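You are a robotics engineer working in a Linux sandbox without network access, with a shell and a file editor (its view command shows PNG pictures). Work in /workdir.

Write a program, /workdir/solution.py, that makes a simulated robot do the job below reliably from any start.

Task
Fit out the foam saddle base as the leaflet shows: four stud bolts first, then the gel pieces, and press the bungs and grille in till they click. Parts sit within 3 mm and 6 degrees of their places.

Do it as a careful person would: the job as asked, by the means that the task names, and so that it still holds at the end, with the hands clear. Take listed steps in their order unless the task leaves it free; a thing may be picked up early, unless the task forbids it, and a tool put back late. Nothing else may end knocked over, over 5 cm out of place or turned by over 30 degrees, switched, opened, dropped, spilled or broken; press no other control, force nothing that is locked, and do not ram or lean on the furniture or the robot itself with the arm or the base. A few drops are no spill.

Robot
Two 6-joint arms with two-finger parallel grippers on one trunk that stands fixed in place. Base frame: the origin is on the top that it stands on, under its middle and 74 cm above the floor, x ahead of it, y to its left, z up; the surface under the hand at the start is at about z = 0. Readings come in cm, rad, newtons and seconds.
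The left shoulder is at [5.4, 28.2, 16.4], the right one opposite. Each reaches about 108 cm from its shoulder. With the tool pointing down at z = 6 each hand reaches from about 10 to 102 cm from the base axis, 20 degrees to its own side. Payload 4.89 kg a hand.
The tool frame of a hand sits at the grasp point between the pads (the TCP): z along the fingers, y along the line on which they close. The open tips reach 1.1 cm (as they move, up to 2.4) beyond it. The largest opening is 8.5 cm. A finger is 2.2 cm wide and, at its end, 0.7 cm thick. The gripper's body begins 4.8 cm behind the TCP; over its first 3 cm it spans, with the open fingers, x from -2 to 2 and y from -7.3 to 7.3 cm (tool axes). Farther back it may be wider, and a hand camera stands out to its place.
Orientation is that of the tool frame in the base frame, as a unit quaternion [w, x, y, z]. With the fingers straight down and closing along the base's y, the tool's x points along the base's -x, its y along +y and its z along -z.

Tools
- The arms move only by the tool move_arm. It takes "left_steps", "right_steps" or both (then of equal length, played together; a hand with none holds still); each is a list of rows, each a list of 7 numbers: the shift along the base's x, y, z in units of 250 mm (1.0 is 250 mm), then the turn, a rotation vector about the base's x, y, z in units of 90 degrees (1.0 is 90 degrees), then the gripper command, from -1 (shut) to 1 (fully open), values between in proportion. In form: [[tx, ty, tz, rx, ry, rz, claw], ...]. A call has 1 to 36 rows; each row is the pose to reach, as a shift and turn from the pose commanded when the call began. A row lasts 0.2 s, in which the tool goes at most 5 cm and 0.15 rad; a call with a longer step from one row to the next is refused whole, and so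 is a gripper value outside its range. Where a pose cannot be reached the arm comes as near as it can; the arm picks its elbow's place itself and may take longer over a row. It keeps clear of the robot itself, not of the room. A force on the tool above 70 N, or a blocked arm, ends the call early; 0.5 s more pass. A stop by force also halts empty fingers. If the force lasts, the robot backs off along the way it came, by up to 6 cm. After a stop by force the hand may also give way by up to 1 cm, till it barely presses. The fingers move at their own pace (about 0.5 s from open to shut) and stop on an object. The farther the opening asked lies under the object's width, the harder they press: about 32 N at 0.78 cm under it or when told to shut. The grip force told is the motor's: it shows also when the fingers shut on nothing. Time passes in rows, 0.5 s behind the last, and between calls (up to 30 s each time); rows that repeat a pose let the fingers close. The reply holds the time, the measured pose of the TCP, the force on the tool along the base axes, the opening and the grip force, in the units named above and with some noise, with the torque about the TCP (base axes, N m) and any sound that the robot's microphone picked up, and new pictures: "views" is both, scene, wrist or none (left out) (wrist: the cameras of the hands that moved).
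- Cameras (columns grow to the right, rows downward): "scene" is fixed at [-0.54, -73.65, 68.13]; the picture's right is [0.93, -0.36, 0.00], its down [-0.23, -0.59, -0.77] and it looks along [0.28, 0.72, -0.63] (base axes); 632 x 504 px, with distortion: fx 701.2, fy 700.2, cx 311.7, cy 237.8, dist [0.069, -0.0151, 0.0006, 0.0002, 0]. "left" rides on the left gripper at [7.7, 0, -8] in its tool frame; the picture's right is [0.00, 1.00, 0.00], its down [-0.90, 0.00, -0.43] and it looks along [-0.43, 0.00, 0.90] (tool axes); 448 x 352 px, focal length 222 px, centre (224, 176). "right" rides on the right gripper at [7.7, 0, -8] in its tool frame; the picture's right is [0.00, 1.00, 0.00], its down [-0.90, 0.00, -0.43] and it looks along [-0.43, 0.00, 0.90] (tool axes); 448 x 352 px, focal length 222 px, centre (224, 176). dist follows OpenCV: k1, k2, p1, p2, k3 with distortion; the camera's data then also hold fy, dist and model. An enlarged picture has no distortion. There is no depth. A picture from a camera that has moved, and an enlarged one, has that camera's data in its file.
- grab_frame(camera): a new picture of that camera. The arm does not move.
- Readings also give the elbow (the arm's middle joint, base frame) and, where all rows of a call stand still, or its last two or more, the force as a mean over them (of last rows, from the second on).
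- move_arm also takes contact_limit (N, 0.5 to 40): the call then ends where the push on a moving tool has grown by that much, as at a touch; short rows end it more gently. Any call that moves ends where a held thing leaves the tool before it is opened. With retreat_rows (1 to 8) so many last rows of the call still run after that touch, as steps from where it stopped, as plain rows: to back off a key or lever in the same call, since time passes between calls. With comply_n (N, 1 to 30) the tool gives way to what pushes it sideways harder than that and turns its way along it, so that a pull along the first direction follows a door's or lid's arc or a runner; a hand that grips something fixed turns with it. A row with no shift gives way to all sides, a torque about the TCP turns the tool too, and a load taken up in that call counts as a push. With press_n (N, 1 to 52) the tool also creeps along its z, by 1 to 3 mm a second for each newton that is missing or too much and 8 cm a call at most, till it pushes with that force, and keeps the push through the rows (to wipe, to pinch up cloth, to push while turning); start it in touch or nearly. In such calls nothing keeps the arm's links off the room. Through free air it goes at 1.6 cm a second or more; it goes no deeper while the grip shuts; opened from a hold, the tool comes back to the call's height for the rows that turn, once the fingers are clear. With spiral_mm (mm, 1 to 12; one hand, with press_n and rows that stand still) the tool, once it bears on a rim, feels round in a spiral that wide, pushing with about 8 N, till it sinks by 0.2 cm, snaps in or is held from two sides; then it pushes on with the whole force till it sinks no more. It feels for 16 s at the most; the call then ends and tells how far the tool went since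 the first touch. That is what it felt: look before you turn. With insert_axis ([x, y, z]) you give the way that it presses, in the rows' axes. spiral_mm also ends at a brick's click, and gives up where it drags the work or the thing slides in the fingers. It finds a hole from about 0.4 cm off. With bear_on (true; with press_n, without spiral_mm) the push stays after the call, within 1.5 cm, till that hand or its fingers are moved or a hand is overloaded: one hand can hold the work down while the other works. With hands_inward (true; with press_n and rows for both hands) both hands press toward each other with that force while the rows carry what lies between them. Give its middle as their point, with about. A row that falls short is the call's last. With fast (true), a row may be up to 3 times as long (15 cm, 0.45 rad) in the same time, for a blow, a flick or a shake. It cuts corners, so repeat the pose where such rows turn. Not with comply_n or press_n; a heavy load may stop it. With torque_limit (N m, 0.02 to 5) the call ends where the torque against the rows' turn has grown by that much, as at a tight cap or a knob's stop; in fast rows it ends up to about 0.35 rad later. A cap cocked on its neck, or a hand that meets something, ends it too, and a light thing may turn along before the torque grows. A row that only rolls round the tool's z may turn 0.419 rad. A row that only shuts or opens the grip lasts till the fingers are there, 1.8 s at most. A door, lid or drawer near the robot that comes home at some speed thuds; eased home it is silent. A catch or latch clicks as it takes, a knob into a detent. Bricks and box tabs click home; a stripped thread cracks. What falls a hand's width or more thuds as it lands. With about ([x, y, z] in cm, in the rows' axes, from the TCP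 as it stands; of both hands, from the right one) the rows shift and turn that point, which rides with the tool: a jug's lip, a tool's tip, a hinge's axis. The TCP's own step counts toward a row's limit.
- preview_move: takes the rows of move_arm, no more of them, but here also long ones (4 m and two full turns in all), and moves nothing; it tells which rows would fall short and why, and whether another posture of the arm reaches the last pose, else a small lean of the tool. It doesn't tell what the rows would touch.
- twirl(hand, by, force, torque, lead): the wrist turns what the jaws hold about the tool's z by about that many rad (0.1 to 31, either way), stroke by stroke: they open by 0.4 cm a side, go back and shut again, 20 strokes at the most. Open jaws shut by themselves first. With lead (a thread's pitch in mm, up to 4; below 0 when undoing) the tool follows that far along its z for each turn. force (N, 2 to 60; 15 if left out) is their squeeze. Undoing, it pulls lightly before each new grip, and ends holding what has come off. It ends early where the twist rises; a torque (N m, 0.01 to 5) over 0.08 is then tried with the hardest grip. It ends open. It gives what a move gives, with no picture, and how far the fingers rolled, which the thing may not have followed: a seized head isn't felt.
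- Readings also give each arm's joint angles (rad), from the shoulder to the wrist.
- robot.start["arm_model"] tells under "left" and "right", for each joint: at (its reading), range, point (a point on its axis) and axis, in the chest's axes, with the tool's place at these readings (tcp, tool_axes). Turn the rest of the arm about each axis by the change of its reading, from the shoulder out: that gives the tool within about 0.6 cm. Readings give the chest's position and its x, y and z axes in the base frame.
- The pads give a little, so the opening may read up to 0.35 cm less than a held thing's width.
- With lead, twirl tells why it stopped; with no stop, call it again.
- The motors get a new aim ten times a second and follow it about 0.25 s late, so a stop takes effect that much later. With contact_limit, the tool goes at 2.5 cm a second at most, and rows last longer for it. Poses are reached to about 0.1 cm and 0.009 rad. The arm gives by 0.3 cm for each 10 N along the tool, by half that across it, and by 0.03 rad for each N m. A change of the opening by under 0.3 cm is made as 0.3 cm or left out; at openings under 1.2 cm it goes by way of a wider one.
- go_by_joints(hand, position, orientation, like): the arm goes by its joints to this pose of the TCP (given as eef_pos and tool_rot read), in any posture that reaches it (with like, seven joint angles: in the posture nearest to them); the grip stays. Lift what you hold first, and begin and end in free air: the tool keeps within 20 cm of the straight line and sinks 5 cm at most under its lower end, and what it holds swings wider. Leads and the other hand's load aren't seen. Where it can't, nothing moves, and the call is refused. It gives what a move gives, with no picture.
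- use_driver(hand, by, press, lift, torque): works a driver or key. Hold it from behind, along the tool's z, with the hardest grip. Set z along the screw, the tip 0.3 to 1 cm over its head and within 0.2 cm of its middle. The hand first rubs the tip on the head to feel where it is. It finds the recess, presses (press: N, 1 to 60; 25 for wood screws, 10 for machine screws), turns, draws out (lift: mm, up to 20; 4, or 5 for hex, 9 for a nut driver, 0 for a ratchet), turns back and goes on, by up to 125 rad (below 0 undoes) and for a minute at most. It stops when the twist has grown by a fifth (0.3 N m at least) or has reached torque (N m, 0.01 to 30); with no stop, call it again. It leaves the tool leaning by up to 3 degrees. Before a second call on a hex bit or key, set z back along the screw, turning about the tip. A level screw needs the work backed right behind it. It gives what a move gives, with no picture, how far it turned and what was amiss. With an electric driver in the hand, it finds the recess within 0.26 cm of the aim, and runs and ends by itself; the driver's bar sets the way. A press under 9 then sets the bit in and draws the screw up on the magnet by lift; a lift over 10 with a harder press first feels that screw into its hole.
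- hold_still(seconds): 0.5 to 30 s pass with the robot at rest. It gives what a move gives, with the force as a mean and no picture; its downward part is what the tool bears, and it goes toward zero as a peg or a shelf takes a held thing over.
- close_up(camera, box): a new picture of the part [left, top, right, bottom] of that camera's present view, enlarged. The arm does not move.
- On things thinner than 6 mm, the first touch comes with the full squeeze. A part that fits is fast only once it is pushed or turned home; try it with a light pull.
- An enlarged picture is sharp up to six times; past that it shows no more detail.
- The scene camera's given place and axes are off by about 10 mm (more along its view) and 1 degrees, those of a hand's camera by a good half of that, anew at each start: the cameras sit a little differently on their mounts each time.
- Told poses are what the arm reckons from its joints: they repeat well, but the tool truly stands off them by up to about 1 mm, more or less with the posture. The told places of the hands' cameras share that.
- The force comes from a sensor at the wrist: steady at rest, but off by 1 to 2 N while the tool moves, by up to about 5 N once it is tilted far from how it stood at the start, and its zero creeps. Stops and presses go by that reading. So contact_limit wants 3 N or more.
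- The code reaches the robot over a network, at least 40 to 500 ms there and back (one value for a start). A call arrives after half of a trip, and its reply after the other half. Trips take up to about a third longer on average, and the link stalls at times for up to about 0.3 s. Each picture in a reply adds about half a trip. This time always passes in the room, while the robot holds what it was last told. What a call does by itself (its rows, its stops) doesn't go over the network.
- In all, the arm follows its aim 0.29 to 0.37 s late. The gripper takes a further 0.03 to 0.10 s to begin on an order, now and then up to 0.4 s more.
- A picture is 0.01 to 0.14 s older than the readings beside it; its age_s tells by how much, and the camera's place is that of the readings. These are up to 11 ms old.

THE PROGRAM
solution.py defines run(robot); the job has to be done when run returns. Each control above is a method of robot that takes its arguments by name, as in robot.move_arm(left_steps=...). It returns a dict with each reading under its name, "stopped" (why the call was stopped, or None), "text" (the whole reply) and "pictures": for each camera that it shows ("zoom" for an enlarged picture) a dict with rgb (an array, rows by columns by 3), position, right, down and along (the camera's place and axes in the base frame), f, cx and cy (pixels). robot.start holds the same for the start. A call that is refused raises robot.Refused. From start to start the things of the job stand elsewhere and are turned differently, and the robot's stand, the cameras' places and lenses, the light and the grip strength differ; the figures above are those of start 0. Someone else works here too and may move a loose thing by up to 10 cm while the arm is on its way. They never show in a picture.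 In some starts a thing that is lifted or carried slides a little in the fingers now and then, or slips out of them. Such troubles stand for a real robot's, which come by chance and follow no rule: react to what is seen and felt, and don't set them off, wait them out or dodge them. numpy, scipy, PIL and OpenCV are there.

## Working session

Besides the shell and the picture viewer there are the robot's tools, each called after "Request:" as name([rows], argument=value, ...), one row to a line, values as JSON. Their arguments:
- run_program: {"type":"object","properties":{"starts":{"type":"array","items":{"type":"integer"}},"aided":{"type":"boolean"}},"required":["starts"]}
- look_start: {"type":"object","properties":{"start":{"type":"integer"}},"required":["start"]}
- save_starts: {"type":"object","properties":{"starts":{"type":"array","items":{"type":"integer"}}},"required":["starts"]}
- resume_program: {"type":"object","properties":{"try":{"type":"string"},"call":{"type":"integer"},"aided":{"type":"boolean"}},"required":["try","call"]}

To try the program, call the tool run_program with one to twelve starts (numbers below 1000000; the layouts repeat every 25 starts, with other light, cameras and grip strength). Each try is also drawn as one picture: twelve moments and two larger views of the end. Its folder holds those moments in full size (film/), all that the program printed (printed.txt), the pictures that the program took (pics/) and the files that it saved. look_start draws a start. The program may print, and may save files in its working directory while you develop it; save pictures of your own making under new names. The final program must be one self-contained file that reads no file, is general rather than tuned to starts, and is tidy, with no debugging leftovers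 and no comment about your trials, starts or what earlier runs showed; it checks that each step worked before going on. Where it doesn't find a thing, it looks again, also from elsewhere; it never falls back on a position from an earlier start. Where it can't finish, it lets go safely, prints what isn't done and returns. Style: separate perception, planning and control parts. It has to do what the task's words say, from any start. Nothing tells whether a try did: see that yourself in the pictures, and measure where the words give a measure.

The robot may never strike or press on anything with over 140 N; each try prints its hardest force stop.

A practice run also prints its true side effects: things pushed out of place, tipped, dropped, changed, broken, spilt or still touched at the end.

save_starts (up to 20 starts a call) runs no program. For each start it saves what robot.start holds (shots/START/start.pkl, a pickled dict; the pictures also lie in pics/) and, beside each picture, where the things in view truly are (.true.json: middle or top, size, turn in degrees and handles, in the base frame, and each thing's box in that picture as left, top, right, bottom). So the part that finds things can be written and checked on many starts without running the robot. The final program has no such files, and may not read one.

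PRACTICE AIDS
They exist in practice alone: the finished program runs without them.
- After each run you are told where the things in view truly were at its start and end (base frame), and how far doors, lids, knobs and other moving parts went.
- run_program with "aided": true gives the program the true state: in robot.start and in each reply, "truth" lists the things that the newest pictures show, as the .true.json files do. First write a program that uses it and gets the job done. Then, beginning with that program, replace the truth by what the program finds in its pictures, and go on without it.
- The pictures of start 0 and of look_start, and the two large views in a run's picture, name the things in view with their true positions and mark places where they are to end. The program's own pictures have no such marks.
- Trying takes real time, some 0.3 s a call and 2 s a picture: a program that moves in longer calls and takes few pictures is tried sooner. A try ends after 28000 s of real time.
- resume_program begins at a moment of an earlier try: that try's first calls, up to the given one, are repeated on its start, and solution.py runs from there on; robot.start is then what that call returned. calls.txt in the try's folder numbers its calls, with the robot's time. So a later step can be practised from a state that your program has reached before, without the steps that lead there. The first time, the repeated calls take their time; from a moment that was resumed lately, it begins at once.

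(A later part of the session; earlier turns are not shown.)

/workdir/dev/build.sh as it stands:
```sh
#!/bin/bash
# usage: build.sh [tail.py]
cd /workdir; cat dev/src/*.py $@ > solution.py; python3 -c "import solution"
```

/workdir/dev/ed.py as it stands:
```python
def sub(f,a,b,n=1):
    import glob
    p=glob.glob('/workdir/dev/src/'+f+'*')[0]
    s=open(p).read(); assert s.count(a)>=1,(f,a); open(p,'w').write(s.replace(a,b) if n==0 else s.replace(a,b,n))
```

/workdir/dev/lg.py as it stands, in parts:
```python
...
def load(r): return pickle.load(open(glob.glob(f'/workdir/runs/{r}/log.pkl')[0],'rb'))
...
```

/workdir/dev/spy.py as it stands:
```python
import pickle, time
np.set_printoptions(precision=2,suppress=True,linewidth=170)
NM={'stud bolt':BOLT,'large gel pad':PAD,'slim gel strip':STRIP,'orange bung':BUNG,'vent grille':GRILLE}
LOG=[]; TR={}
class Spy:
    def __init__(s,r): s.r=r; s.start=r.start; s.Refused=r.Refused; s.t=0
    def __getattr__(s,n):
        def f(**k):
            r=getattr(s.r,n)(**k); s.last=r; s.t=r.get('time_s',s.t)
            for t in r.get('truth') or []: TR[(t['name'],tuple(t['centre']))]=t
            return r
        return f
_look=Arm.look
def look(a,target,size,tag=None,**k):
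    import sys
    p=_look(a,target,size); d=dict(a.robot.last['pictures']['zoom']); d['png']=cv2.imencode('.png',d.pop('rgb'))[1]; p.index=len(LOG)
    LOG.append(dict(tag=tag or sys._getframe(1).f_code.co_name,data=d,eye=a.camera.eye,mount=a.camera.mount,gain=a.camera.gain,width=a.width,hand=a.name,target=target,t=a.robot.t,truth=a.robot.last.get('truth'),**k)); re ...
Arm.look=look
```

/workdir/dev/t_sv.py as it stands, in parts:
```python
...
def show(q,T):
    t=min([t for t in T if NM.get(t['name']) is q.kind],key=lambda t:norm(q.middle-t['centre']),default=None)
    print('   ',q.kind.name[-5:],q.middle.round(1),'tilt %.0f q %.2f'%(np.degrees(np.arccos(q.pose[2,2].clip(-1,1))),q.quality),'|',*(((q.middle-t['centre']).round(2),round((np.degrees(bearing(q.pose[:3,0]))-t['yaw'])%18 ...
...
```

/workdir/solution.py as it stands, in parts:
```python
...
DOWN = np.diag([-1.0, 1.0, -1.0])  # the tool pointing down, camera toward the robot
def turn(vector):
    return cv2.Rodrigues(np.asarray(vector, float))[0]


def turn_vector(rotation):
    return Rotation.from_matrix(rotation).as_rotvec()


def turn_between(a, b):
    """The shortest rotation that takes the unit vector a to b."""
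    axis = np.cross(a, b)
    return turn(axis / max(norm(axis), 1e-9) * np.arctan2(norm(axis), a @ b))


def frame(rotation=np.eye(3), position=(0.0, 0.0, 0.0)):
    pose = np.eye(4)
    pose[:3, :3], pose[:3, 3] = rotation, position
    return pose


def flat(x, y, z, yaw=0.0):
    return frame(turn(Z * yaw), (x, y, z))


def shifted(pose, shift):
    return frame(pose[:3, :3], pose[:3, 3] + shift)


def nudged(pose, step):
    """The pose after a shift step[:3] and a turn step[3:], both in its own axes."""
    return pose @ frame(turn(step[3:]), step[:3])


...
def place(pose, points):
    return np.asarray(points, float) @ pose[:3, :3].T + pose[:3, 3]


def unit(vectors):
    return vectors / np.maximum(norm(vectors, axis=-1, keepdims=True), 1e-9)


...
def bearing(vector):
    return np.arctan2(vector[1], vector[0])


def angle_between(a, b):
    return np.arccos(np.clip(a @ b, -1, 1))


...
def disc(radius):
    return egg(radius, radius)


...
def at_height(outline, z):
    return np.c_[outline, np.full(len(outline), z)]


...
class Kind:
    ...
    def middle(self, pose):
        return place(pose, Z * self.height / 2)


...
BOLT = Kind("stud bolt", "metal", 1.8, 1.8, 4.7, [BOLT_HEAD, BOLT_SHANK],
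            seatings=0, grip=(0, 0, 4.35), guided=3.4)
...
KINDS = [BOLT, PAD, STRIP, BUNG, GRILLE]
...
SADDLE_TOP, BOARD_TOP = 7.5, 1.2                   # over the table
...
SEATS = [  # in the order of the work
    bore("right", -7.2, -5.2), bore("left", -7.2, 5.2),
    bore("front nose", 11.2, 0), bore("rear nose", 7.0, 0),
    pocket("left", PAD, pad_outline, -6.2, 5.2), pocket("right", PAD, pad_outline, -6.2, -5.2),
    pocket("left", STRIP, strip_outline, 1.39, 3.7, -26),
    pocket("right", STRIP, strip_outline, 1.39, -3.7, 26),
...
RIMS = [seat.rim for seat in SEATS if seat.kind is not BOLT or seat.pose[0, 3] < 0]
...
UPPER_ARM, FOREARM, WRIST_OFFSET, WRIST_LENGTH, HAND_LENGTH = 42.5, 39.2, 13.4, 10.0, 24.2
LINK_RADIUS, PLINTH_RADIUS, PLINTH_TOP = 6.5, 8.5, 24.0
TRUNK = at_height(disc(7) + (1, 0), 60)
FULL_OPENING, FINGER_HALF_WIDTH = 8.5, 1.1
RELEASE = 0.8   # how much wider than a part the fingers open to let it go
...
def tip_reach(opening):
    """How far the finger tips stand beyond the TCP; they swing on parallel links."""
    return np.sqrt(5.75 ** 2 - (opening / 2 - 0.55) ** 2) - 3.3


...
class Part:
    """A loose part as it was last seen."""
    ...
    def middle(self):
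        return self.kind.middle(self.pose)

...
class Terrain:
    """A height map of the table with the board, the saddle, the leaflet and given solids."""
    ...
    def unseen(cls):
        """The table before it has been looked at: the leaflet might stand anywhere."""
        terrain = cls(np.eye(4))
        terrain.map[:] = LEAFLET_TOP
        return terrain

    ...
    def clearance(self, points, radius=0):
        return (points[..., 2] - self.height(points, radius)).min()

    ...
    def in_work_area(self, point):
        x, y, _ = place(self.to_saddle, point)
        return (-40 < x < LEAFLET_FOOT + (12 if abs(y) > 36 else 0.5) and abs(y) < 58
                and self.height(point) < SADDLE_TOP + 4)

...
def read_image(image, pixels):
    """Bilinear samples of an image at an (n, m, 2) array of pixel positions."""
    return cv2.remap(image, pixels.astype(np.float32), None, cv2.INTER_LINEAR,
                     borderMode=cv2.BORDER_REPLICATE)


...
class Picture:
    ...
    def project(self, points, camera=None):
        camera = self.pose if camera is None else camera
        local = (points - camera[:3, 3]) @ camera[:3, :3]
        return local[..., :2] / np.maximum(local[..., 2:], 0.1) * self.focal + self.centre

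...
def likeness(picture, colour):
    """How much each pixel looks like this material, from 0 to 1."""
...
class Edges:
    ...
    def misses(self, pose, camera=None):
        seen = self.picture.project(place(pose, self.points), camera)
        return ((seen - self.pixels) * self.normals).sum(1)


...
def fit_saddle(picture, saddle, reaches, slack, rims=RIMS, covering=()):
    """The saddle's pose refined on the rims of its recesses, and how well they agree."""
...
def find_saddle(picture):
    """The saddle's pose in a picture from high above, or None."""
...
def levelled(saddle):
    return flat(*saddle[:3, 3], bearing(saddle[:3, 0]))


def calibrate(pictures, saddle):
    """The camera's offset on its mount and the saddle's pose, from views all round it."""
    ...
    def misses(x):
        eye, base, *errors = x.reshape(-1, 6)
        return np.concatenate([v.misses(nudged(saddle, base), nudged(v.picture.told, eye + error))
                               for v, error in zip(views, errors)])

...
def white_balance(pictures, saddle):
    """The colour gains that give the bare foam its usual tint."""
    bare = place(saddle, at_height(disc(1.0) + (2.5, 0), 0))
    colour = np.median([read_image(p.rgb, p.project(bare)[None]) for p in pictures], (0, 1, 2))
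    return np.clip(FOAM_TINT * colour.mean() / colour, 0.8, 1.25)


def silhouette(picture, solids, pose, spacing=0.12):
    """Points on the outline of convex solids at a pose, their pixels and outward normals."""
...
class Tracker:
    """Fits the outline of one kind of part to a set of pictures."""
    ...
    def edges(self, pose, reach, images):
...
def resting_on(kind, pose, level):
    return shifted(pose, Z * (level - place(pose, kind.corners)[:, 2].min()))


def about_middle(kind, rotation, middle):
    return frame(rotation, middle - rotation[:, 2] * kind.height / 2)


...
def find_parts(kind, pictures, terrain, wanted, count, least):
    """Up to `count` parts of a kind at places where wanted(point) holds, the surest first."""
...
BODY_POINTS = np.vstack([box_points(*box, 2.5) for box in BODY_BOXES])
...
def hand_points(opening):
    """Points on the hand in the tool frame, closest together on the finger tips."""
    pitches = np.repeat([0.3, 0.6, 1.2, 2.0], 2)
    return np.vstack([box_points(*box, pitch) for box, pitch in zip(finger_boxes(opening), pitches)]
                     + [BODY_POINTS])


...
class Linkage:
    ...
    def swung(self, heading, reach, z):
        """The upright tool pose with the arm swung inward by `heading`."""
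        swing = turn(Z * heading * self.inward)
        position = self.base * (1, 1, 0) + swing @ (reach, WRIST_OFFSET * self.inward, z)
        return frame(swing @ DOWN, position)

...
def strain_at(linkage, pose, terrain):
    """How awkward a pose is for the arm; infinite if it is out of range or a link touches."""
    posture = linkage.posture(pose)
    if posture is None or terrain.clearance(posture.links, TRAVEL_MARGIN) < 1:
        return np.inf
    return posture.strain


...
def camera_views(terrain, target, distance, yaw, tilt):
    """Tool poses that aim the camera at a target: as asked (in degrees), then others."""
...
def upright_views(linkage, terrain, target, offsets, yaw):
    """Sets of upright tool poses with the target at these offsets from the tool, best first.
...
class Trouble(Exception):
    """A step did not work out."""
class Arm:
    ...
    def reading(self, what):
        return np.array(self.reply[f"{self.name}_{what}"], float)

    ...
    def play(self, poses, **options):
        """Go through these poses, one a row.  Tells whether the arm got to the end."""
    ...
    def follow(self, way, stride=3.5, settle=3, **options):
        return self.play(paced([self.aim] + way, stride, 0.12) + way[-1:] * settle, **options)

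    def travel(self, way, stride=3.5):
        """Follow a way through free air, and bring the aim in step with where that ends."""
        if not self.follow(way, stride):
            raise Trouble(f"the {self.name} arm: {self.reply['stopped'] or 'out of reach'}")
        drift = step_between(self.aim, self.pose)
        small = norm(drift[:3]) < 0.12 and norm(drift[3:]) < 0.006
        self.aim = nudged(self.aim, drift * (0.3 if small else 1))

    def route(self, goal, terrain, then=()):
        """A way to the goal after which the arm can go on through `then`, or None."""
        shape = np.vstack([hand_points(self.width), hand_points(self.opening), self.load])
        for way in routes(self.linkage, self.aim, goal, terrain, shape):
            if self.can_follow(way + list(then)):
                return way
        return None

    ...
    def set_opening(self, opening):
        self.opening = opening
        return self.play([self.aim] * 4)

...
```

View /tmp/a.png

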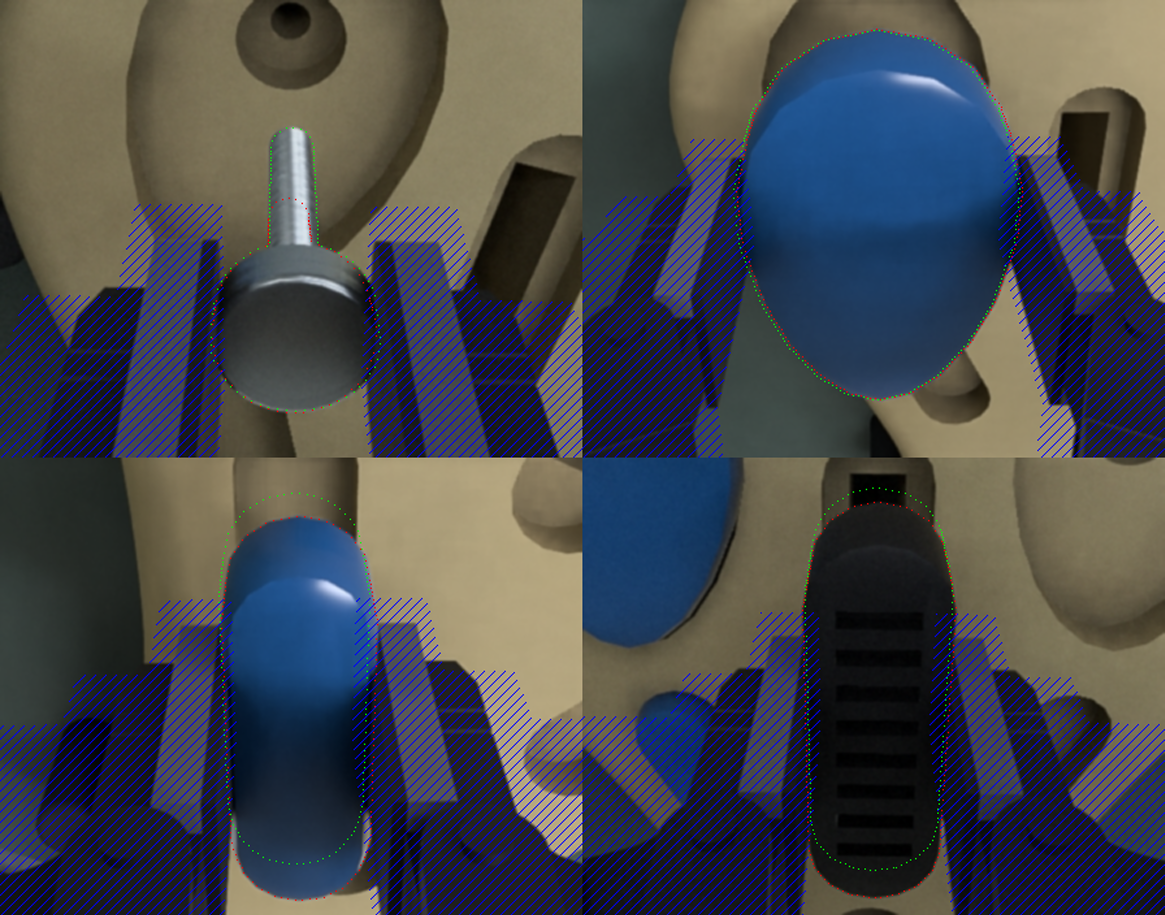

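```bash
cd /workdir && cat > dev/src/28_checks.py <<'E'
HELD_FAST, HELD_LOOSELY = (0.3, 0.1, 0.02, 0.02, 0.1, 0.03), (0.3, 0.05, 0.3, 0.01, 0.2, 0.02)


def fit_held(picture, kind, hold):
    """The part in the hand, which may have slid or swung from the given hold."""
    pivot = frame(position=place(hold, kind.grip))
    solids = [place(inv(pivot) @ hold, solid) for solid in kind.solids]
    tracker = Tracker(replace(kind, solids=solids, marks=()), [picture])

    def fit_from(step, slack, reaches):
        fit = tracker.fit(nudged(picture.tool @ pivot, np.array(step, float)), slack, reaches)
        view = tracker.edges(fit.pose, 0.05, tracker.plain)[0]
        rows = silhouette(picture, solids, fit.pose)[1][:, 1]
        hits = view.pixels[abs(view.misses(fit.pose)) < 1.5, 1]
        open_ends = sum(not (abs(hits - end) < 3).any() for end in (rows.min(), rows.max()))
        return Part(kind, fit.pose @ inv(pivot) @ hold, fit.quality * 0.5 ** open_ends)

    best = fit_from([0] * 6, HELD_FAST, (0.15,))
    if best.quality < 0.7:
        for x, z, swing in product((0, 0.5, -0.5), (0, 0.4, -0.4), (0, 0.15, -0.15, 0.35, -0.35)):
            fit = fit_from([x, 0, z, 0, swing, 0], HELD_LOOSELY, (0.3, 0.2))
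            if fit.quality > best.quality + 0.05:
                best = fit
    return best


def head_height(picture, seated):
    """How far a bolt's head stands above its seated pose, or None if no head shows there."""
    foam, heights = likeness(picture, "warm"), np.arange(-0.4, 3, 0.05)
    outside, inside = (
        read_image(foam, picture.project(place(seated, rings))).mean(1) for rings in
        ([at_height(disc(radius), BOLT.height + z) for z in heights] for radius in (0.9, 0.7)))
    contrast = outside - inside
    return heights[contrast > contrast.max() - 0.03].mean() if contrast.max() > 0.4 else None


def is_seated(picture, seat, terrain):
    """Whether the picture shows the seat's part at home."""
    seated = terrain.saddle @ seat.pose
    if seat.kind is BOLT:
        height = head_height(picture, seated)
        return height is not None and height < 0.3
    fit = Tracker(seat.kind, [picture], terrain).fit(seated, (0.02, 0.02, 0.3, 0.02, 0.02, 0.02))
    return fit.quality > 0.35 and abs(fit.middle[2] - seat.kind.middle(seated)[2]) < 0.3


E
cat > dev/src/32_grasps.py <<'E'
FINGER_GAP = 0.12      # kept between the fingers and what they must not touch
MOST_LEAN = np.radians(64)
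LEANS = (0, 12, -12, 25, -25, 36, -36, 44, -44, 54, -54)
OVERTURNED = (70, -70, 90, -90, 105, -105, 118, -118, 126, -126, 135, -135)


@dataclass
class Grasp:
    pose: np.ndarray    # of the tool
    hold: np.ndarray    # the part's pose in the tool frame
    opening: float      # before the fingers shut
    width: float        # once they have shut
    cost: float


def lean_of(pose):
    return angle_between(pose[:3, 2], -Z)


def backed_off(pose, distance):
    return shifted(pose, -distance * pose[:3, 2])


def straightened(pose):
    return frame(turn_between(pose[:3, 2], -Z) @ pose[:3, :3], pose[:3, 3])


def room_for_hand(pose, shape, terrain, berth=0.2):
    """How far the hand could still sink at a pose, its fingers `berth` away from things."""
    points, body = place(pose, shape), shape[:, 2] < -4.5
    return min(terrain.clearance(points[~body], berth) - FINGER_GAP,
               terrain.clearance(points[body], 0.8) - 0.8)


def holds(point, width, yaws, leans, slides=(0, 0.55, -0.55)):
    """Ways to hold a part at a point: its pose in the tool frame, the width held and a cost."""
    for yaw, lean, slide, bite in product(yaws, leans, slides, (0.55, 0.2)):
        rotation = turn(Y * np.radians(lean)) @ DOWN @ turn(Z * np.radians(yaw))
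        contact = np.array([slide, 0, tip_reach(width) - bite])
        yield (frame(rotation, contact - rotation @ point), width,
               2 * np.radians(lean) ** 2 + 0.6 * abs(slide) + 4 * (0.55 - bite))


def fitting_holds(kind):
    """The holds in which a part can be put into its seat."""
    if not kind.seatings:
        return holds(kind.grip, kind.width, range(0, 360, 15), LEANS[:9 if kind is BOLT else 5])
    slides = (0, 0.55, -0.55) + (1.2, -1.2) * (kind.seatings == 2)
    return holds(kind.grip, kind.width, (0, 180), LEANS[:5], slides)


def turning_holds(kind):
    """The holds in which a part can be turned over or moved to a better place."""
    if kind is BOLT:
        return holds(Z * 2.2, 0.6, range(0, 360, 15), LEANS + OVERTURNED)
    yaws = (90, 270) if kind.seatings else range(0, 360, 15)
    return holds(Z * kind.height / 2, kind.length, yaws, LEANS + OVERTURNED)


def grasps(linkage, part, terrain, options):
    """The grasps of a part for which the hand has room, best first."""
    ranked = []
    for hold, width, cost in options:
        pose = part.pose @ inv(hold)
        if lean_of(pose) < MOST_LEAN and room_for_hand(pose, hand_points(width), terrain) > 0:
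            cost += lean_of(pose) ** 2 + pose[2, 1] ** 2 + strain_at(linkage, pose, terrain)
            ranked += [(Grasp(pose, hold, min(width + spare, FULL_OPENING), width, cost + risk), berth)
                       for spare, berth, risk in ((1.8, 0.8, 0), (1.8, 0.2, 0.5), (0.7, 0.2, 1.1))
                       if cost < np.inf]
    for grasp, berth in sorted(ranked, key=lambda entry: entry[0].cost):
        if all(room_for_hand(backed_off(grasp.pose, back), hand_points(grasp.opening), terrain, berth) > 0
               for back in (0, 2, 4)):
            yield grasp


def turns_about_z(count):
    return [flat(0, 0, 0, yaw) for yaw in np.arange(count) * 2 * np.pi / count]


def release_height(pose, kind, terrain):
    """How far above a pose the fingers have to open, so as not to touch anything."""
    return max(-room_for_hand(pose, hand_points(kind.width + RELEASE), terrain), 0)


def placements(linkage, seat, hold, terrain):
    """The seated poses, in the saddle frame, to which a held part can be brought, best first."""
    ranked = []
    for way_round in turns_about_z(seat.kind.seatings or 24):
        pose = terrain.saddle @ seat.pose @ way_round @ inv(hold)
        short = release_height(pose, seat.kind, terrain)
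        cost = strain_at(linkage, shifted(pose, Z * short), terrain)
        if short < seat.kind.guided and cost < np.inf:
            facing_middle = -pose[:3, 0] @ unit(terrain.saddle[:3, 3] - pose[:3, 3])
            ranked.append((cost + short - 0.3 * facing_middle, seat.pose @ way_round))
    return [goal for _, goal in sorted(ranked, key=lambda entry: entry[0])]


def press_poses(linkage, seat, terrain):
    """Tool poses with the shut finger tips on top of a seated part, best first."""
    touch = frame(DOWN, Z * (seat.kind.height + tip_reach(0)) + X * seat.kind.grip[0])
    poses = [terrain.saddle @ seat.pose @ way_round @ touch
             for way_round in turns_about_z(2 if seat.kind.seatings else 12)]
    free = [pose for pose in poses if terrain.clearance(place(pose, BODY_POINTS), 0.8) > 0.8]
    return sorted(free, key=lambda pose: strain_at(linkage, pose, terrain))


def free_spots(terrain):
    """Places on the board with room around them, the roomiest first."""
    spots = place(terrain.saddle, [(x, side * y, BOARD_TOP - SADDLE_TOP) for x in range(-10, 12, 3)
                                   for y in (16, 19, 22, 25) for side in (1, -1)])
    rings = np.array([at_height(disc(radius), 0) for radius in range(12)])
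    level = abs(terrain.height(spots[:, None, None] + rings) - BOARD_TOP) < 0.05
    room = level.all(2).cumprod(1).sum(1)
    return [spots[i] for i in np.argsort(-room) if room[i] > 4]


def set_downs(linkage, kind, hold, opening, terrain):
    """Tool poses that set a held part on a free spot, those that leave it most upright first."""
    pitch = -np.arctan2(-hold[0, 2], -hold[2, 2])
    for most in np.radians((54, 47, 43, 39, 34, 25)):
        leaning = turn(Y * np.clip(pitch, -most, most)) @ DOWN
        for spot in free_spots(terrain)[:16]:
            parts = [about_middle(kind, way[:3, :3] @ leaning @ hold[:3, :3], spot)
                     for way in turns_about_z(12)]
            poses = [resting_on(kind, part, BOARD_TOP) @ inv(hold) for part in parts]
            ranked = [(strain_at(linkage, pose, terrain), pose) for pose in poses
                      if room_for_hand(pose, hand_points(opening), terrain, 0.8) > -0.3]
            for strain, pose in sorted(ranked, key=lambda entry: entry[0])[:2]:
                if strain < np.inf:
                    yield shifted(pose, Z * max(-room_for_hand(pose, hand_points(opening), terrain), 0))


E
cat > dev/src/50_bench.py <<'E'
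TABLE_MIDDLE = np.array([30.0, 2.0, SADDLE_TOP])
CALIBRATION_VIEWS = [(27, -50, 25), (25, 20, 0), (27, 20, 40), (27, 110, 20), (42, 60, 15)]
SURVEY_TILES = [(10, 15), (10, 35), (-6, 35), (-6, 15), (-22, 15), (-22, 35)]
CLOSE_OFFSETS = [(6, 3, 10), (-1.5, 0, 9)]
SADDLE_SLACK = (0.3, 0.3, 0.05, 1e-4, 1e-4, 0.01)
POSSIBLE, CERTAIN = 0.2, 0.35     # qualities of a fit


class Bench:
    """Keeps track of where things are, by looking.  One arm works; the other is parked."""

    def __init__(self, robot):
        self.arms = [Arm(robot, "left"), Arm(robot, "right")]
        self.arm = self.arms[-1]
        self.saddle = None
        self.loose = []     # parts as last seen
        self.fitted = []    # seats that hold their part
        self.blanks = []    # sightings that a close look did not bear out

    def terrain(self, parts=None, arm=None):
        """The terrain with these loose parts (else all), as an arm finds it."""
        if self.saddle is None:
            return Terrain.unseen()
        idle = next(other for other in self.arms if other is not (arm or self.arm))
        parts = (self.loose if parts is None else parts) + [
            Part(seat.kind, self.saddle @ seat.pose) for seat in self.fitted]
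        return Terrain(self.saddle, [TRUNK, idle.linkage.parked_shoulder]
                       + [each.linkage.plinth for each in self.arms]
                       + [solid for part in parts for solid in part.solids])

    def besides(self, part):
        return [other for other in self.loose if other is not part]

    def park(self):
        self.arm.go([self.arm.linkage.parked], self.terrain())

    def use(self, arm):
        if arm is not self.arm:
            self.park()
            self.arm = arm

    def view(self, target, size, distance, yaw, tilt):
        """A picture of a target from about this distance and direction, in degrees."""
        terrain, arm = self.terrain(), self.arm
        arm.opening = FULL_OPENING
        arm.go(camera_views(terrain, target, distance, yaw * arm.linkage.inward, tilt), terrain)
        return arm.look(target, size)

    def views(self, requests):
        """The pictures of those of the requested views that can be reached."""
        pictures = []
        for request in requests:
            with suppress(Trouble):
                pictures.append(self.view(*request))
        return pictures

    def locate_saddle(self):
        for view in ((42, 30, 8), (48, 70, 20), (40, -20, 25)):
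            saddle = find_saddle(self.view(TABLE_MIDDLE, 200, *view))
            if saddle is not None:
                self.saddle = flat(*saddle[:2, 3], SADDLE_TOP, bearing(saddle[:3, 0]))
                return
        raise Trouble("the saddle base is not to be seen")

    def track_saddle(self, target, covering=()):
        """Measure the saddle anew from where the hand is, since it lies loose."""
        filled = [seat for seat in self.fitted if seat.kind is not BOLT]
        covering = [*covering, *(place(self.saddle @ s.pose, s.kind.corners) for s in filled)]
        for size, reaches in ((14, (6, 4, 2)), (26, (14, 10, 6, 4, 2))):
            picture = self.arm.look(target, size)
            saddle, quality = fit_saddle(picture, self.saddle, reaches, SADDLE_SLACK, covering)
            if quality > 0.55:
                self.saddle = levelled(saddle)
                return picture
        raise SaddleLost("the saddle base is not where it was")

    def calibrate_camera(self):
        """Find how the working hand's camera sits on its mount, and its colour cast."""
        for swerve in (0, 25, -25):
            self.locate_saddle()
            pictures = self.views([(self.saddle[:3, 3], 22, distance, yaw + swerve, tilt)
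                                   for distance, yaw, tilt in CALIBRATION_VIEWS])
            result = calibrate(pictures, self.saddle)
            if result:
                self.arm.camera.eye, self.saddle = result
                self.arm.camera.gain = self.arm.camera.gain * white_balance(pictures, self.saddle)
                return
        raise Trouble(f"the {self.arm.name} camera could not be calibrated")

    def far_half(self, swerve=0):
        """Pictures of the half of the table that lies across from the working arm."""
        side = self.arm.linkage.inward
        return self.views([(place(self.saddle, (x, y * side, -6)), 27, 34,
                            swerve + (70 if x > -10 else 110), 20 if y > 20 else 5)
                           for x, y in SURVEY_TILES])

    def prepare(self):
        pictures = []
        for arm in self.arms:
            self.use(arm)
            self.calibrate_camera()
            pictures += self.far_half()
        self.take_stock(pictures, lambda point: True)

    def search(self, kind, pictures, within, count, least):
        """Loose parts of a kind in the pictures, at places where within(point) holds."""
        terrain = self.terrain([])
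        taken = [part.middle for part in self.blanks if part.kind is kind] + [
            place(self.saddle @ seat.pose, kind.grip) for seat in self.fitted
            if seat.kind.colour == kind.colour]

        def wanted(point):
            return (within(point) and terrain.in_work_area(point)
                    and all(norm((point - other)[:2]) > 1.5 for other in taken))

        return find_parts(kind, pictures, terrain, wanted, count, least) if pictures else []

    def take_stock(self, pictures, within):
        """Replace what is known of the loose parts in a region by what the pictures show."""
        self.loose = [part for part in self.loose if not within(part.middle)]
        for kind in KINDS:
            count = (sum(seat.kind is kind and seat not in self.fitted for seat in SEATS)
                     - sum(part.kind is kind and part.quality > 0.5 for part in self.loose))
            if count > 0:
                self.loose += self.search(kind, pictures, within, count, POSSIBLE)

    def look_around(self, point):
        target = np.r_[point[:2], min(self.terrain([]).height(point), SADDLE_TOP) + 1]
        pictures = self.views([(target, 28, 34, yaw, tilt) for yaw, tilt in ((20, 22), (70, 0), (120, 22))])
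        self.take_stock(pictures, lambda other: norm((other - point)[:2]) < 13)

    def look_everywhere(self, swerve):
        pictures = []
        for arm in sorted(self.arms, key=lambda arm: arm is not self.arm):
            self.use(arm)
            pictures += self.far_half(swerve) + self.views([(self.saddle[:3, 3], 27, 34, swerve, 10)])
        self.take_stock(pictures, lambda point: True)

    def examine(self, sighting, yaw):
        """The part as a close look from two places shows it."""
        arm, terrain, target, pictures = self.arm, self.terrain(), sighting.middle, []
        arm.opening = FULL_OPENING
        for pose in arm.reach(upright_views(arm.linkage, terrain, target, CLOSE_OFFSETS, yaw), terrain):
            arm.go([pose], terrain)
            pictures.append(arm.look(target, sighting.kind.size + 3))
        found = self.search(sighting.kind, pictures, lambda p: norm((p - target)[:2]) < 3, 1, CERTAIN)
        self.loose = [part for part in self.besides(sighting)
                      if not any(norm(part.middle - other.middle) < 1 for other in found)] + found
        if not found:
            self.blanks.append(sighting)
            raise Trouble(f"no {sighting.kind.name} shows where one was seen")
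        return found[0]

    def inspect(self, seat):
        """Whether the seat holds its part, as seen from above it."""
        arm, terrain = self.arm, self.terrain()
        target = place(self.saddle, seat.pose[:3, 3] * (1, 1, 0))
        arm.opening = FULL_OPENING
        arm.reach(upright_views(arm.linkage, terrain, target, [(0, 0, 8)], bearing(-arm.aim[:3, 0])), terrain)
        self.track_saddle(target, [] if seat.kind is BOLT else Part(seat.kind, self.saddle @ seat.pose).solids)
        return is_seated(arm.look(target, seat.kind.length + 3), seat, self.terrain([]))


E
cat > dev/src/52_job.py <<'E'
ATTEMPTS = 8
APPROACH, HOVER = 3.0, 3.0
TOUCH, PRESS_FORCES = 5, (10, 20, 30, 40)
PECKS = [(0, 0), (0, 0), (0.15, 0), (-0.15, 0), (0, 0.12), (0, -0.12), (0.3, 0), (-0.3, 0)]


class Fitter:
    """Brings the parts to their seats."""

    def __init__(self, bench):
        self.bench = bench
        self.last_seen = None   # where the part in work was last known to be

    @property
    def arm(self):
        return self.bench.arm

    def grasp_choices(self, arm, part, seat):
        """Grasps that let the part be fitted; after them, those that let it be turned."""
        terrain = self.bench.terrain(self.bench.besides(part), arm)
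        for grasp in islice(grasps(arm.linkage, part, terrain, fitting_holds(part.kind)), 40):
            if placements(arm.linkage, seat, grasp.hold, terrain):
                yield grasp
        for grasp in islice(grasps(arm.linkage, part, terrain, turning_holds(part.kind)), 40):
            yield replace(grasp, cost=grasp.cost + 5, turning=True)

    def choose(self, seat, failures):
        """A part for the seat, the arm to take it with, and a likely grasp."""
        choices = []
        for part, arm in product(self.bench.loose, self.bench.arms):
            grasp = part.kind is seat.kind and next(self.grasp_choices(arm, part, seat), None)
            if grasp:
                setbacks = sum(1 + (other is arm) for other, at in failures if norm(at - part.middle) < 2)
                cost = grasp.cost + setbacks + (arm is not self.arm) + 3 * max(0.5 - part.quality, 0)
                choices.append((cost, part, arm, grasp))
        return min(choices, key=lambda choice: choice[0])[1:] if choices else None

    def pick(self, part, seat):
        """Take the part up.  Returns the grasp in which it is held."""
        arm, terrain = self.arm, self.bench.terrain()
        for grasp in self.grasp_choices(arm, part, seat):
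            before = backed_off(grasp.pose, APPROACH)
            way = arm.route(before, terrain, [grasp.pose])
            if way:
                break
        else:
            raise Trouble(f"the {arm.name} hand cannot get at the {part.kind.name}")
        arm.opening = grasp.opening
        arm.travel(way)
        tracker = Tracker(part.kind, [arm.look(part.middle, part.kind.size + 3)], self.bench.terrain([]))
        seen = tracker.fit(part.pose, (0.1, 0.1, 0.1, 0.01, 0.01, 0.02))
        if seen.quality < POSSIBLE:
            raise Trouble(f"the {part.kind.name} is no longer where it was")
        if arm.follow([grasp.pose], 0.5, contact_limit=TOUCH):
            arm.set_opening(0)
        if abs(arm.width - grasp.width) > 0.3:
            arm.set_opening(grasp.opening)
            arm.travel([before], 1)
            raise Trouble(f"the fingers did not close on the {part.kind.name}")
        self.bench.loose.remove(part)
        arm.load = place(grasp.hold, part.kind.corners)
        arm.travel([shifted(arm.aim, Z * APPROACH)], 1)
        return grasp

    def measure_hold(self, kind, hold):
        """The held part's pose in the tool frame, as the hand's camera shows it."""
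        picture = self.arm.look(kind.middle(self.arm.pose @ hold), kind.size + 1.5)
        part = fit_held(picture, kind, hold)
        return inv(picture.tool) @ part.pose if part.quality > POSSIBLE else hold

    def insert(self, seat, hold):
        """Lower the held part into its recess, as far as the fingers allow, and let it go."""
        arm, bench, kind, terrain = self.arm, self.bench, seat.kind, self.bench.terrain()
        depth = -seat.pose[2, 3]
        for goal in placements(arm.linkage, seat, hold, terrain):
            home = bench.saddle @ goal @ inv(hold)
            lookout = straightened(shifted(home, Z * (depth + HOVER)))
            way = arm.route(lookout, terrain, [shifted(home, Z * depth), shifted(home, Z * kind.guided)])
            if way:
                break
        else:
            raise Trouble(f"the {arm.name} hand cannot get at the seat")
        arm.travel(way)
        for x, y in PECKS:
            hold = self.hold = self.measure_hold(kind, hold)
            bench.track_saddle(place(bench.saddle @ goal, Z * depth), Part(kind, arm.pose @ hold).solids)
            home = shifted(bench.saddle @ goal @ inv(hold), lookout[:3, :3] @ (x, y, 0))
            short = release_height(home, kind, terrain)
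            if short > kind.guided + 0.2:
                raise Trouble(f"the {kind.name} has slid too far in the fingers")
            arm.travel([shifted(home, Z * (depth + HOVER)), shifted(home, Z * (depth + 0.3))], 1)
            arm.follow([shifted(home, Z * short)], 0.2, contact_limit=TOUCH)
            if arm.pose[2, 3] - home[2, 3] < max(short + 0.1, kind.guided - 1):
                return arm.let_go()
            arm.travel([shifted(home, Z * (depth + HOVER)), lookout], 1)
        raise Trouble(f"the {kind.name} does not go in")

    def press(self, seat):
        """Push the part home with the shut fingers; a bung or the grille till it clicks."""
        arm, terrain = self.arm, self.bench.terrain()
        arm.opening, clicks = 0, arm.clicks
        above, home = arm.reach([[backed_off(pose, APPROACH), pose]
                                 for pose in press_poses(arm.linkage, seat, terrain)], terrain)
        touched = not arm.follow([backed_off(home, -0.4)], 0.2, contact_limit=TOUCH)
        is_home = False
        for force in PRESS_FORCES:
            if touched and not is_home and arm.pose[2, 3] - home[2, 3] < 0.8:
                arm.play([arm.aim] * 6, press_n=force)
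                is_home = (abs(arm.pose[2, 3] - home[2, 3]) < 0.2
                           and (arm.clicks > clicks or not seat.kind.clicks))
        arm.travel([above], 1.5)
        if not is_home:
            raise Trouble(f"the {seat.kind.name} did not go home")

    def set_down(self, kind, hold):
        """Put the held part on the board, as nearly upright as the hand can turn it."""
        arm, terrain = self.arm, self.bench.terrain()
        poses = set_downs(arm.linkage, kind, hold, min(arm.width + RELEASE, FULL_OPENING), terrain)
        _, pose = arm.reach(([shifted(pose, Z * APPROACH), pose] for pose in poses), terrain)
        self.last_seen = kind.middle(pose @ hold)
        arm.follow([pose], 0.3, contact_limit=TOUCH)
        arm.let_go()
        self.bench.loose.append(Part(kind, pose @ hold, 0))

    def attempt(self, seat, sighting, grasp):
        """One go at a seat.  Tells whether its part is in place afterwards."""
        part = self.bench.examine(sighting, bearing(-grasp.pose[:3, 0]))
        grasp = self.pick(part, seat)
        self.hold = grasp.hold
        try:
            if grasp.turning:
                return False
            self.insert(seat, grasp.hold)
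        finally:
            self.last_seen = self.arm.pose[:3, 3]
            if self.arm.holding:
                self.set_down(part.kind, self.hold)
        if seat.kind is not BOLT:
            self.press(seat)
        return self.bench.inspect(seat)

    def fit(self, seat):
        """Fit a part into the seat, looking again and trying again where that fails."""
        bench, failures = self.bench, []
        for attempt in range(ATTEMPTS):
            choice = self.choose(seat, failures)
            if not choice:
                bench.look_everywhere(swerve=(-40, 25, 0)[attempt % 3])
                continue
            sighting, arm, grasp = choice
            self.last_seen = sighting.middle
            try:
                bench.use(arm)
                if self.attempt(seat, sighting, grasp):
                    return bench.fitted.append(seat)
            except Trouble as trouble:
                print(f"{seat.name}: {trouble}; looking again")
                if isinstance(trouble, SaddleLost):
                    bench.locate_saddle()
            failures.append((arm, sighting.middle))
            bench.look_around(self.last_seen)
        raise Trouble(f"the {seat.name} could not be fitted")


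def run(robot):
    bench = Bench(robot)
    try:
        bench.prepare()
        for seat in SEATS:
            Fitter(bench).fit(seat)
    except (Trouble, robot.Refused) as trouble:
        print(f"Stopped: {trouble}")
    with suppress(Trouble, robot.Refused):
        bench.park()
    missing = [seat.name for seat in SEATS if seat not in bench.fitted]
    print("Not fitted: " + ", ".join(missing) if missing else "All parts are fitted.")
E
python3 - <<'E'
import sys; sys.path.insert(0,'/workdir/dev')
from ed import sub
sub('00','from dataclasses import dataclass, replace\nfrom itertools import product','from contextlib import suppress\nfrom dataclasses import dataclass, replace\nfrom functools import lru_cache\nfrom itertools import islice, product')
sub('32','''    cost: float
''','''    cost: float
    turning: bool = False   # it serves only to set the part down another way
''')
sub('30','def hand_points(opening):','@lru_cache(maxsize=64)\ndef hand_points(opening):')
sub('30','''        self.base, self.inward = base, -np.sign(base[1])
''','''        self.base, self.inward = base, -np.sign(base[1])
        swung_out = flat(*base[:2], 0, -self.inward * np.radians(120))
        self.parked = swung_out @ frame(DOWN, (44, WRIST_OFFSET * self.inward, 32))
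        self.parked_shoulder = place(swung_out, at_height(disc(8) + (0, 14 * self.inward), 60))
        self.plinth = at_height(disc(PLINTH_RADIUS) + base[:2], PLINTH_TOP)
''')
sub('30','''    def swung(self, heading, reach, z):
        """The upright tool pose with the arm swung inward by `heading`."""
        swing = turn(Z * heading * self.inward)
        position = self.base * (1, 1, 0) + swing @ (reach, WRIST_OFFSET * self.inward, z)
        return frame(swing @ DOWN, position)

''','')
sub('24','def fit_saddle(picture, saddle, reaches, slack, rims=RIMS, covering=()):','def fit_saddle(picture, saddle, reaches, slack, covering=()):')
sub('24','saddle, rims, 0.18','saddle, RIMS, 0.18')
sub('40','''

class Arm:''','''

class SaddleLost(Trouble):
    """The saddle base has to be found anew."""


class Arm:''')
sub('40','''        self.lens =''','''        self.clicks = 0                 # heard so far
        self.lens =''')
sub('40','''    @property
    def force(self):
        steady = f"{self.name}_mean force" in self.reply
        return self.reading("mean force" if steady else "wrist_force")
''','''    @property
    def holding(self):
        return len(self.load) > 0
''')
sub('40','''            self.aim = rows[-1]
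''','''            self.aim = rows[-1]
            self.clicks += any(sound in self.reply["text"] for sound in ("snap", "click"))
            if self.holding and ("left the tool" in self.reply["text"] or self.width < 0.3):
                self.aim, self.load = self.pose, self.load[:0]
                raise Trouble("the part slipped out of the fingers")
''')
sub('40','''    def go(self, goals, terrain):
        """Go to the first of these poses to which there is a free way."""
        for goal in goals:
            way = strain_at(self.linkage, goal, terrain) < np.inf and self.route(goal, terrain)
            if way:
                return self.travel(way)
        raise Trouble(f"the {self.name} arm has no free way")
''','''    def reach(self, sequences, terrain):
        """Go to the start of the first sequence of poses that the arm can do, and return it."""
        for poses in islice(sequences, 30):
            within_range = strain_at(self.linkage, poses[0], terrain) < np.inf
            way = within_range and self.route(poses[0], terrain, poses[1:])
            if way:
                self.travel(way)
                return poses
        raise Trouble(f"the {self.name} arm has no free way")

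    def go(self, goals, terrain):
        self.reach(([goal] for goal in goals), terrain)
''')
sub('40','''    def look(self''','''    def let_go(self):
        """Open the fingers a little and draw them out."""
        self.load = self.load[:0]
        self.set_opening(min(self.width + RELEASE, FULL_OPENING))
        self.travel([shifted(backed_off(self.aim, 2), Z * 2)], 1.5)

    def look(self''')
E
cat > dev/tail_d.py <<'E'

def _truth(kind,point):
    T=[t for t in (SPY.truth or []) if NM.get(t['name']) is kind]
    t=min(T,key=lambda t:norm(point-t['centre']),default=None)
    return 'none' if t is None else 'err%s tilt%s'%((point-t['centre']).round(2),t['tilt'])
EV=[]
def ev(*a): EV.append('%6.1f %3d '%(SPY.t,len(LOG)-1)+' '.join(map(str,a)))
def wrap_m(cls,name,after=None,before=None):
    f=getattr(cls,name) if cls else globals()[name]
    def g(*a,**k):
        if before: before(*a,**k)
        try: r=f(*a,**k)
        except Trouble as e:
            if not getattr(e,'told',0): ev('   !!',name,e); e.told=1
            raise
        if after: after(r,*a,**k)
        return r
    if cls: setattr(cls,name,g)
    else: globals()[name]=g
def tilt(p): return int(round(np.degrees(angle_between(p[:3,2],Z))))
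def note(**k): LOG[-1].update(k)
wrap_m(Fitter,'fit',before=lambda s,seat:ev('==',seat.name))
wrap_m(Bench,'take_stock',lambda r,s,P,w:(note(stock=[p.index for p in P],saddle=s.saddle,fitted=len(s.fitted)),ev('stock',[(p.kind.name[-4:],*p.middle.round().astype(int).tolist(),tilt(p.pose),round(float(p.quality),2)) for p in s.loose if w(p.middle)])))
wrap_m(Bench,'search',lambda r,s,k,P,*a:note(kind=k.name,saddle=s.saddle,fitted=len(s.fitted),found=[(p.pose,p.quality) for p in r]))
wrap_m(Bench,'examine',lambda r,s,*a:ev('  examine',s.arm.name,r.middle.round(1),'tilt',tilt(r.pose),'q%.2f'%r.quality,_truth(r.kind,r.middle)))
wrap_m(Fitter,'pick',lambda r,s,*a:ev('  pick w%.2f lean%d cost%.2f'%(s.arm.width,np.degrees(lean_of(r.pose)),r.cost),'TURN'*r.turning))
def _held(r,p,k,hold):
    h=inv(p.tool)@r.pose; note(hold=hold,kind=k.name,pose=r.pose)
    ev('  held q%.2f'%r.quality,place(h,k.grip)-place(hold,k.grip),np.degrees(turn_vector(h[:3,:3]@hold[:3,:3].T)).round(1),_truth(k,r.middle))
wrap_m(None,'fit_held',_held)
wrap_m(Bench,'track_saddle',lambda r,s,*a:note(saddle=s.saddle))
wrap_m(Fitter,'insert'); wrap_m(Fitter,'press'); wrap_m(Fitter,'set_down',lambda r,s,k,h:ev('  set down',s.last_seen.round(1),tilt(s.bench.loose[-1].pose)))
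def _seated(r,p,seat,ter):
    note(seat=SEATS.index(seat),saddle=ter.saddle); ev('  seated',r,_truth(seat.kind,seat.kind.middle(ter.saddle@seat.pose)))
wrap_m(None,'is_seated',_seated)
def _play(r,a,poses,**k):
    txt=a.reply['text']; heard=[l for l in txt.split('\n') if 'heard' in l]
    if not r or 'press_n' in k or heard: ev('     play',k,'dz%.2f'%(a.pose[2,3]-poses[-1][2,3]),'z%.2f'%a.pose[2,3],a.reading('wrist_force').round(),(a.reply['stopped'] or ('' if r else 'short'))[:50],*heard)
wrap_m(Arm,'play',_play)
PV=[0,0]
def _cf(r,a,way):
    PV[bool(r)]+=1
wrap_m(Arm,'can_follow',_cf)
_run=run
def run(robot):
    global SPY
    SPY=Spy(robot); t=time.process_time()
    try: _run(SPY)
    finally:
        print('t %.0f cpu %.0f pics %d previews'%(SPY.t,time.process_time()-t,len(LOG)),PV)
        pickle.dump(LOG,open('log.pkl','wb')); open('events.txt','w').write('\n'.join(EV)+'\n')
E
python3 - <<'E'
s=open('/workdir/dev/spy.py').read()
s=s.replace("s.t=0\n","s.t=0; s.truth=None\n").replace("s.t=r.get('time_s',s.t)","s.t=r.get('time_s',s.t); s.truth=r.get('truth') if n=='close_up' else s.truth")
open('/workdir/dev/spy.py','w').write(s)
E
dev/build.sh dev/spy.py dev/tail_d.py; wc solution.py
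```

```text
 1736  9494 80710 solution.py
```

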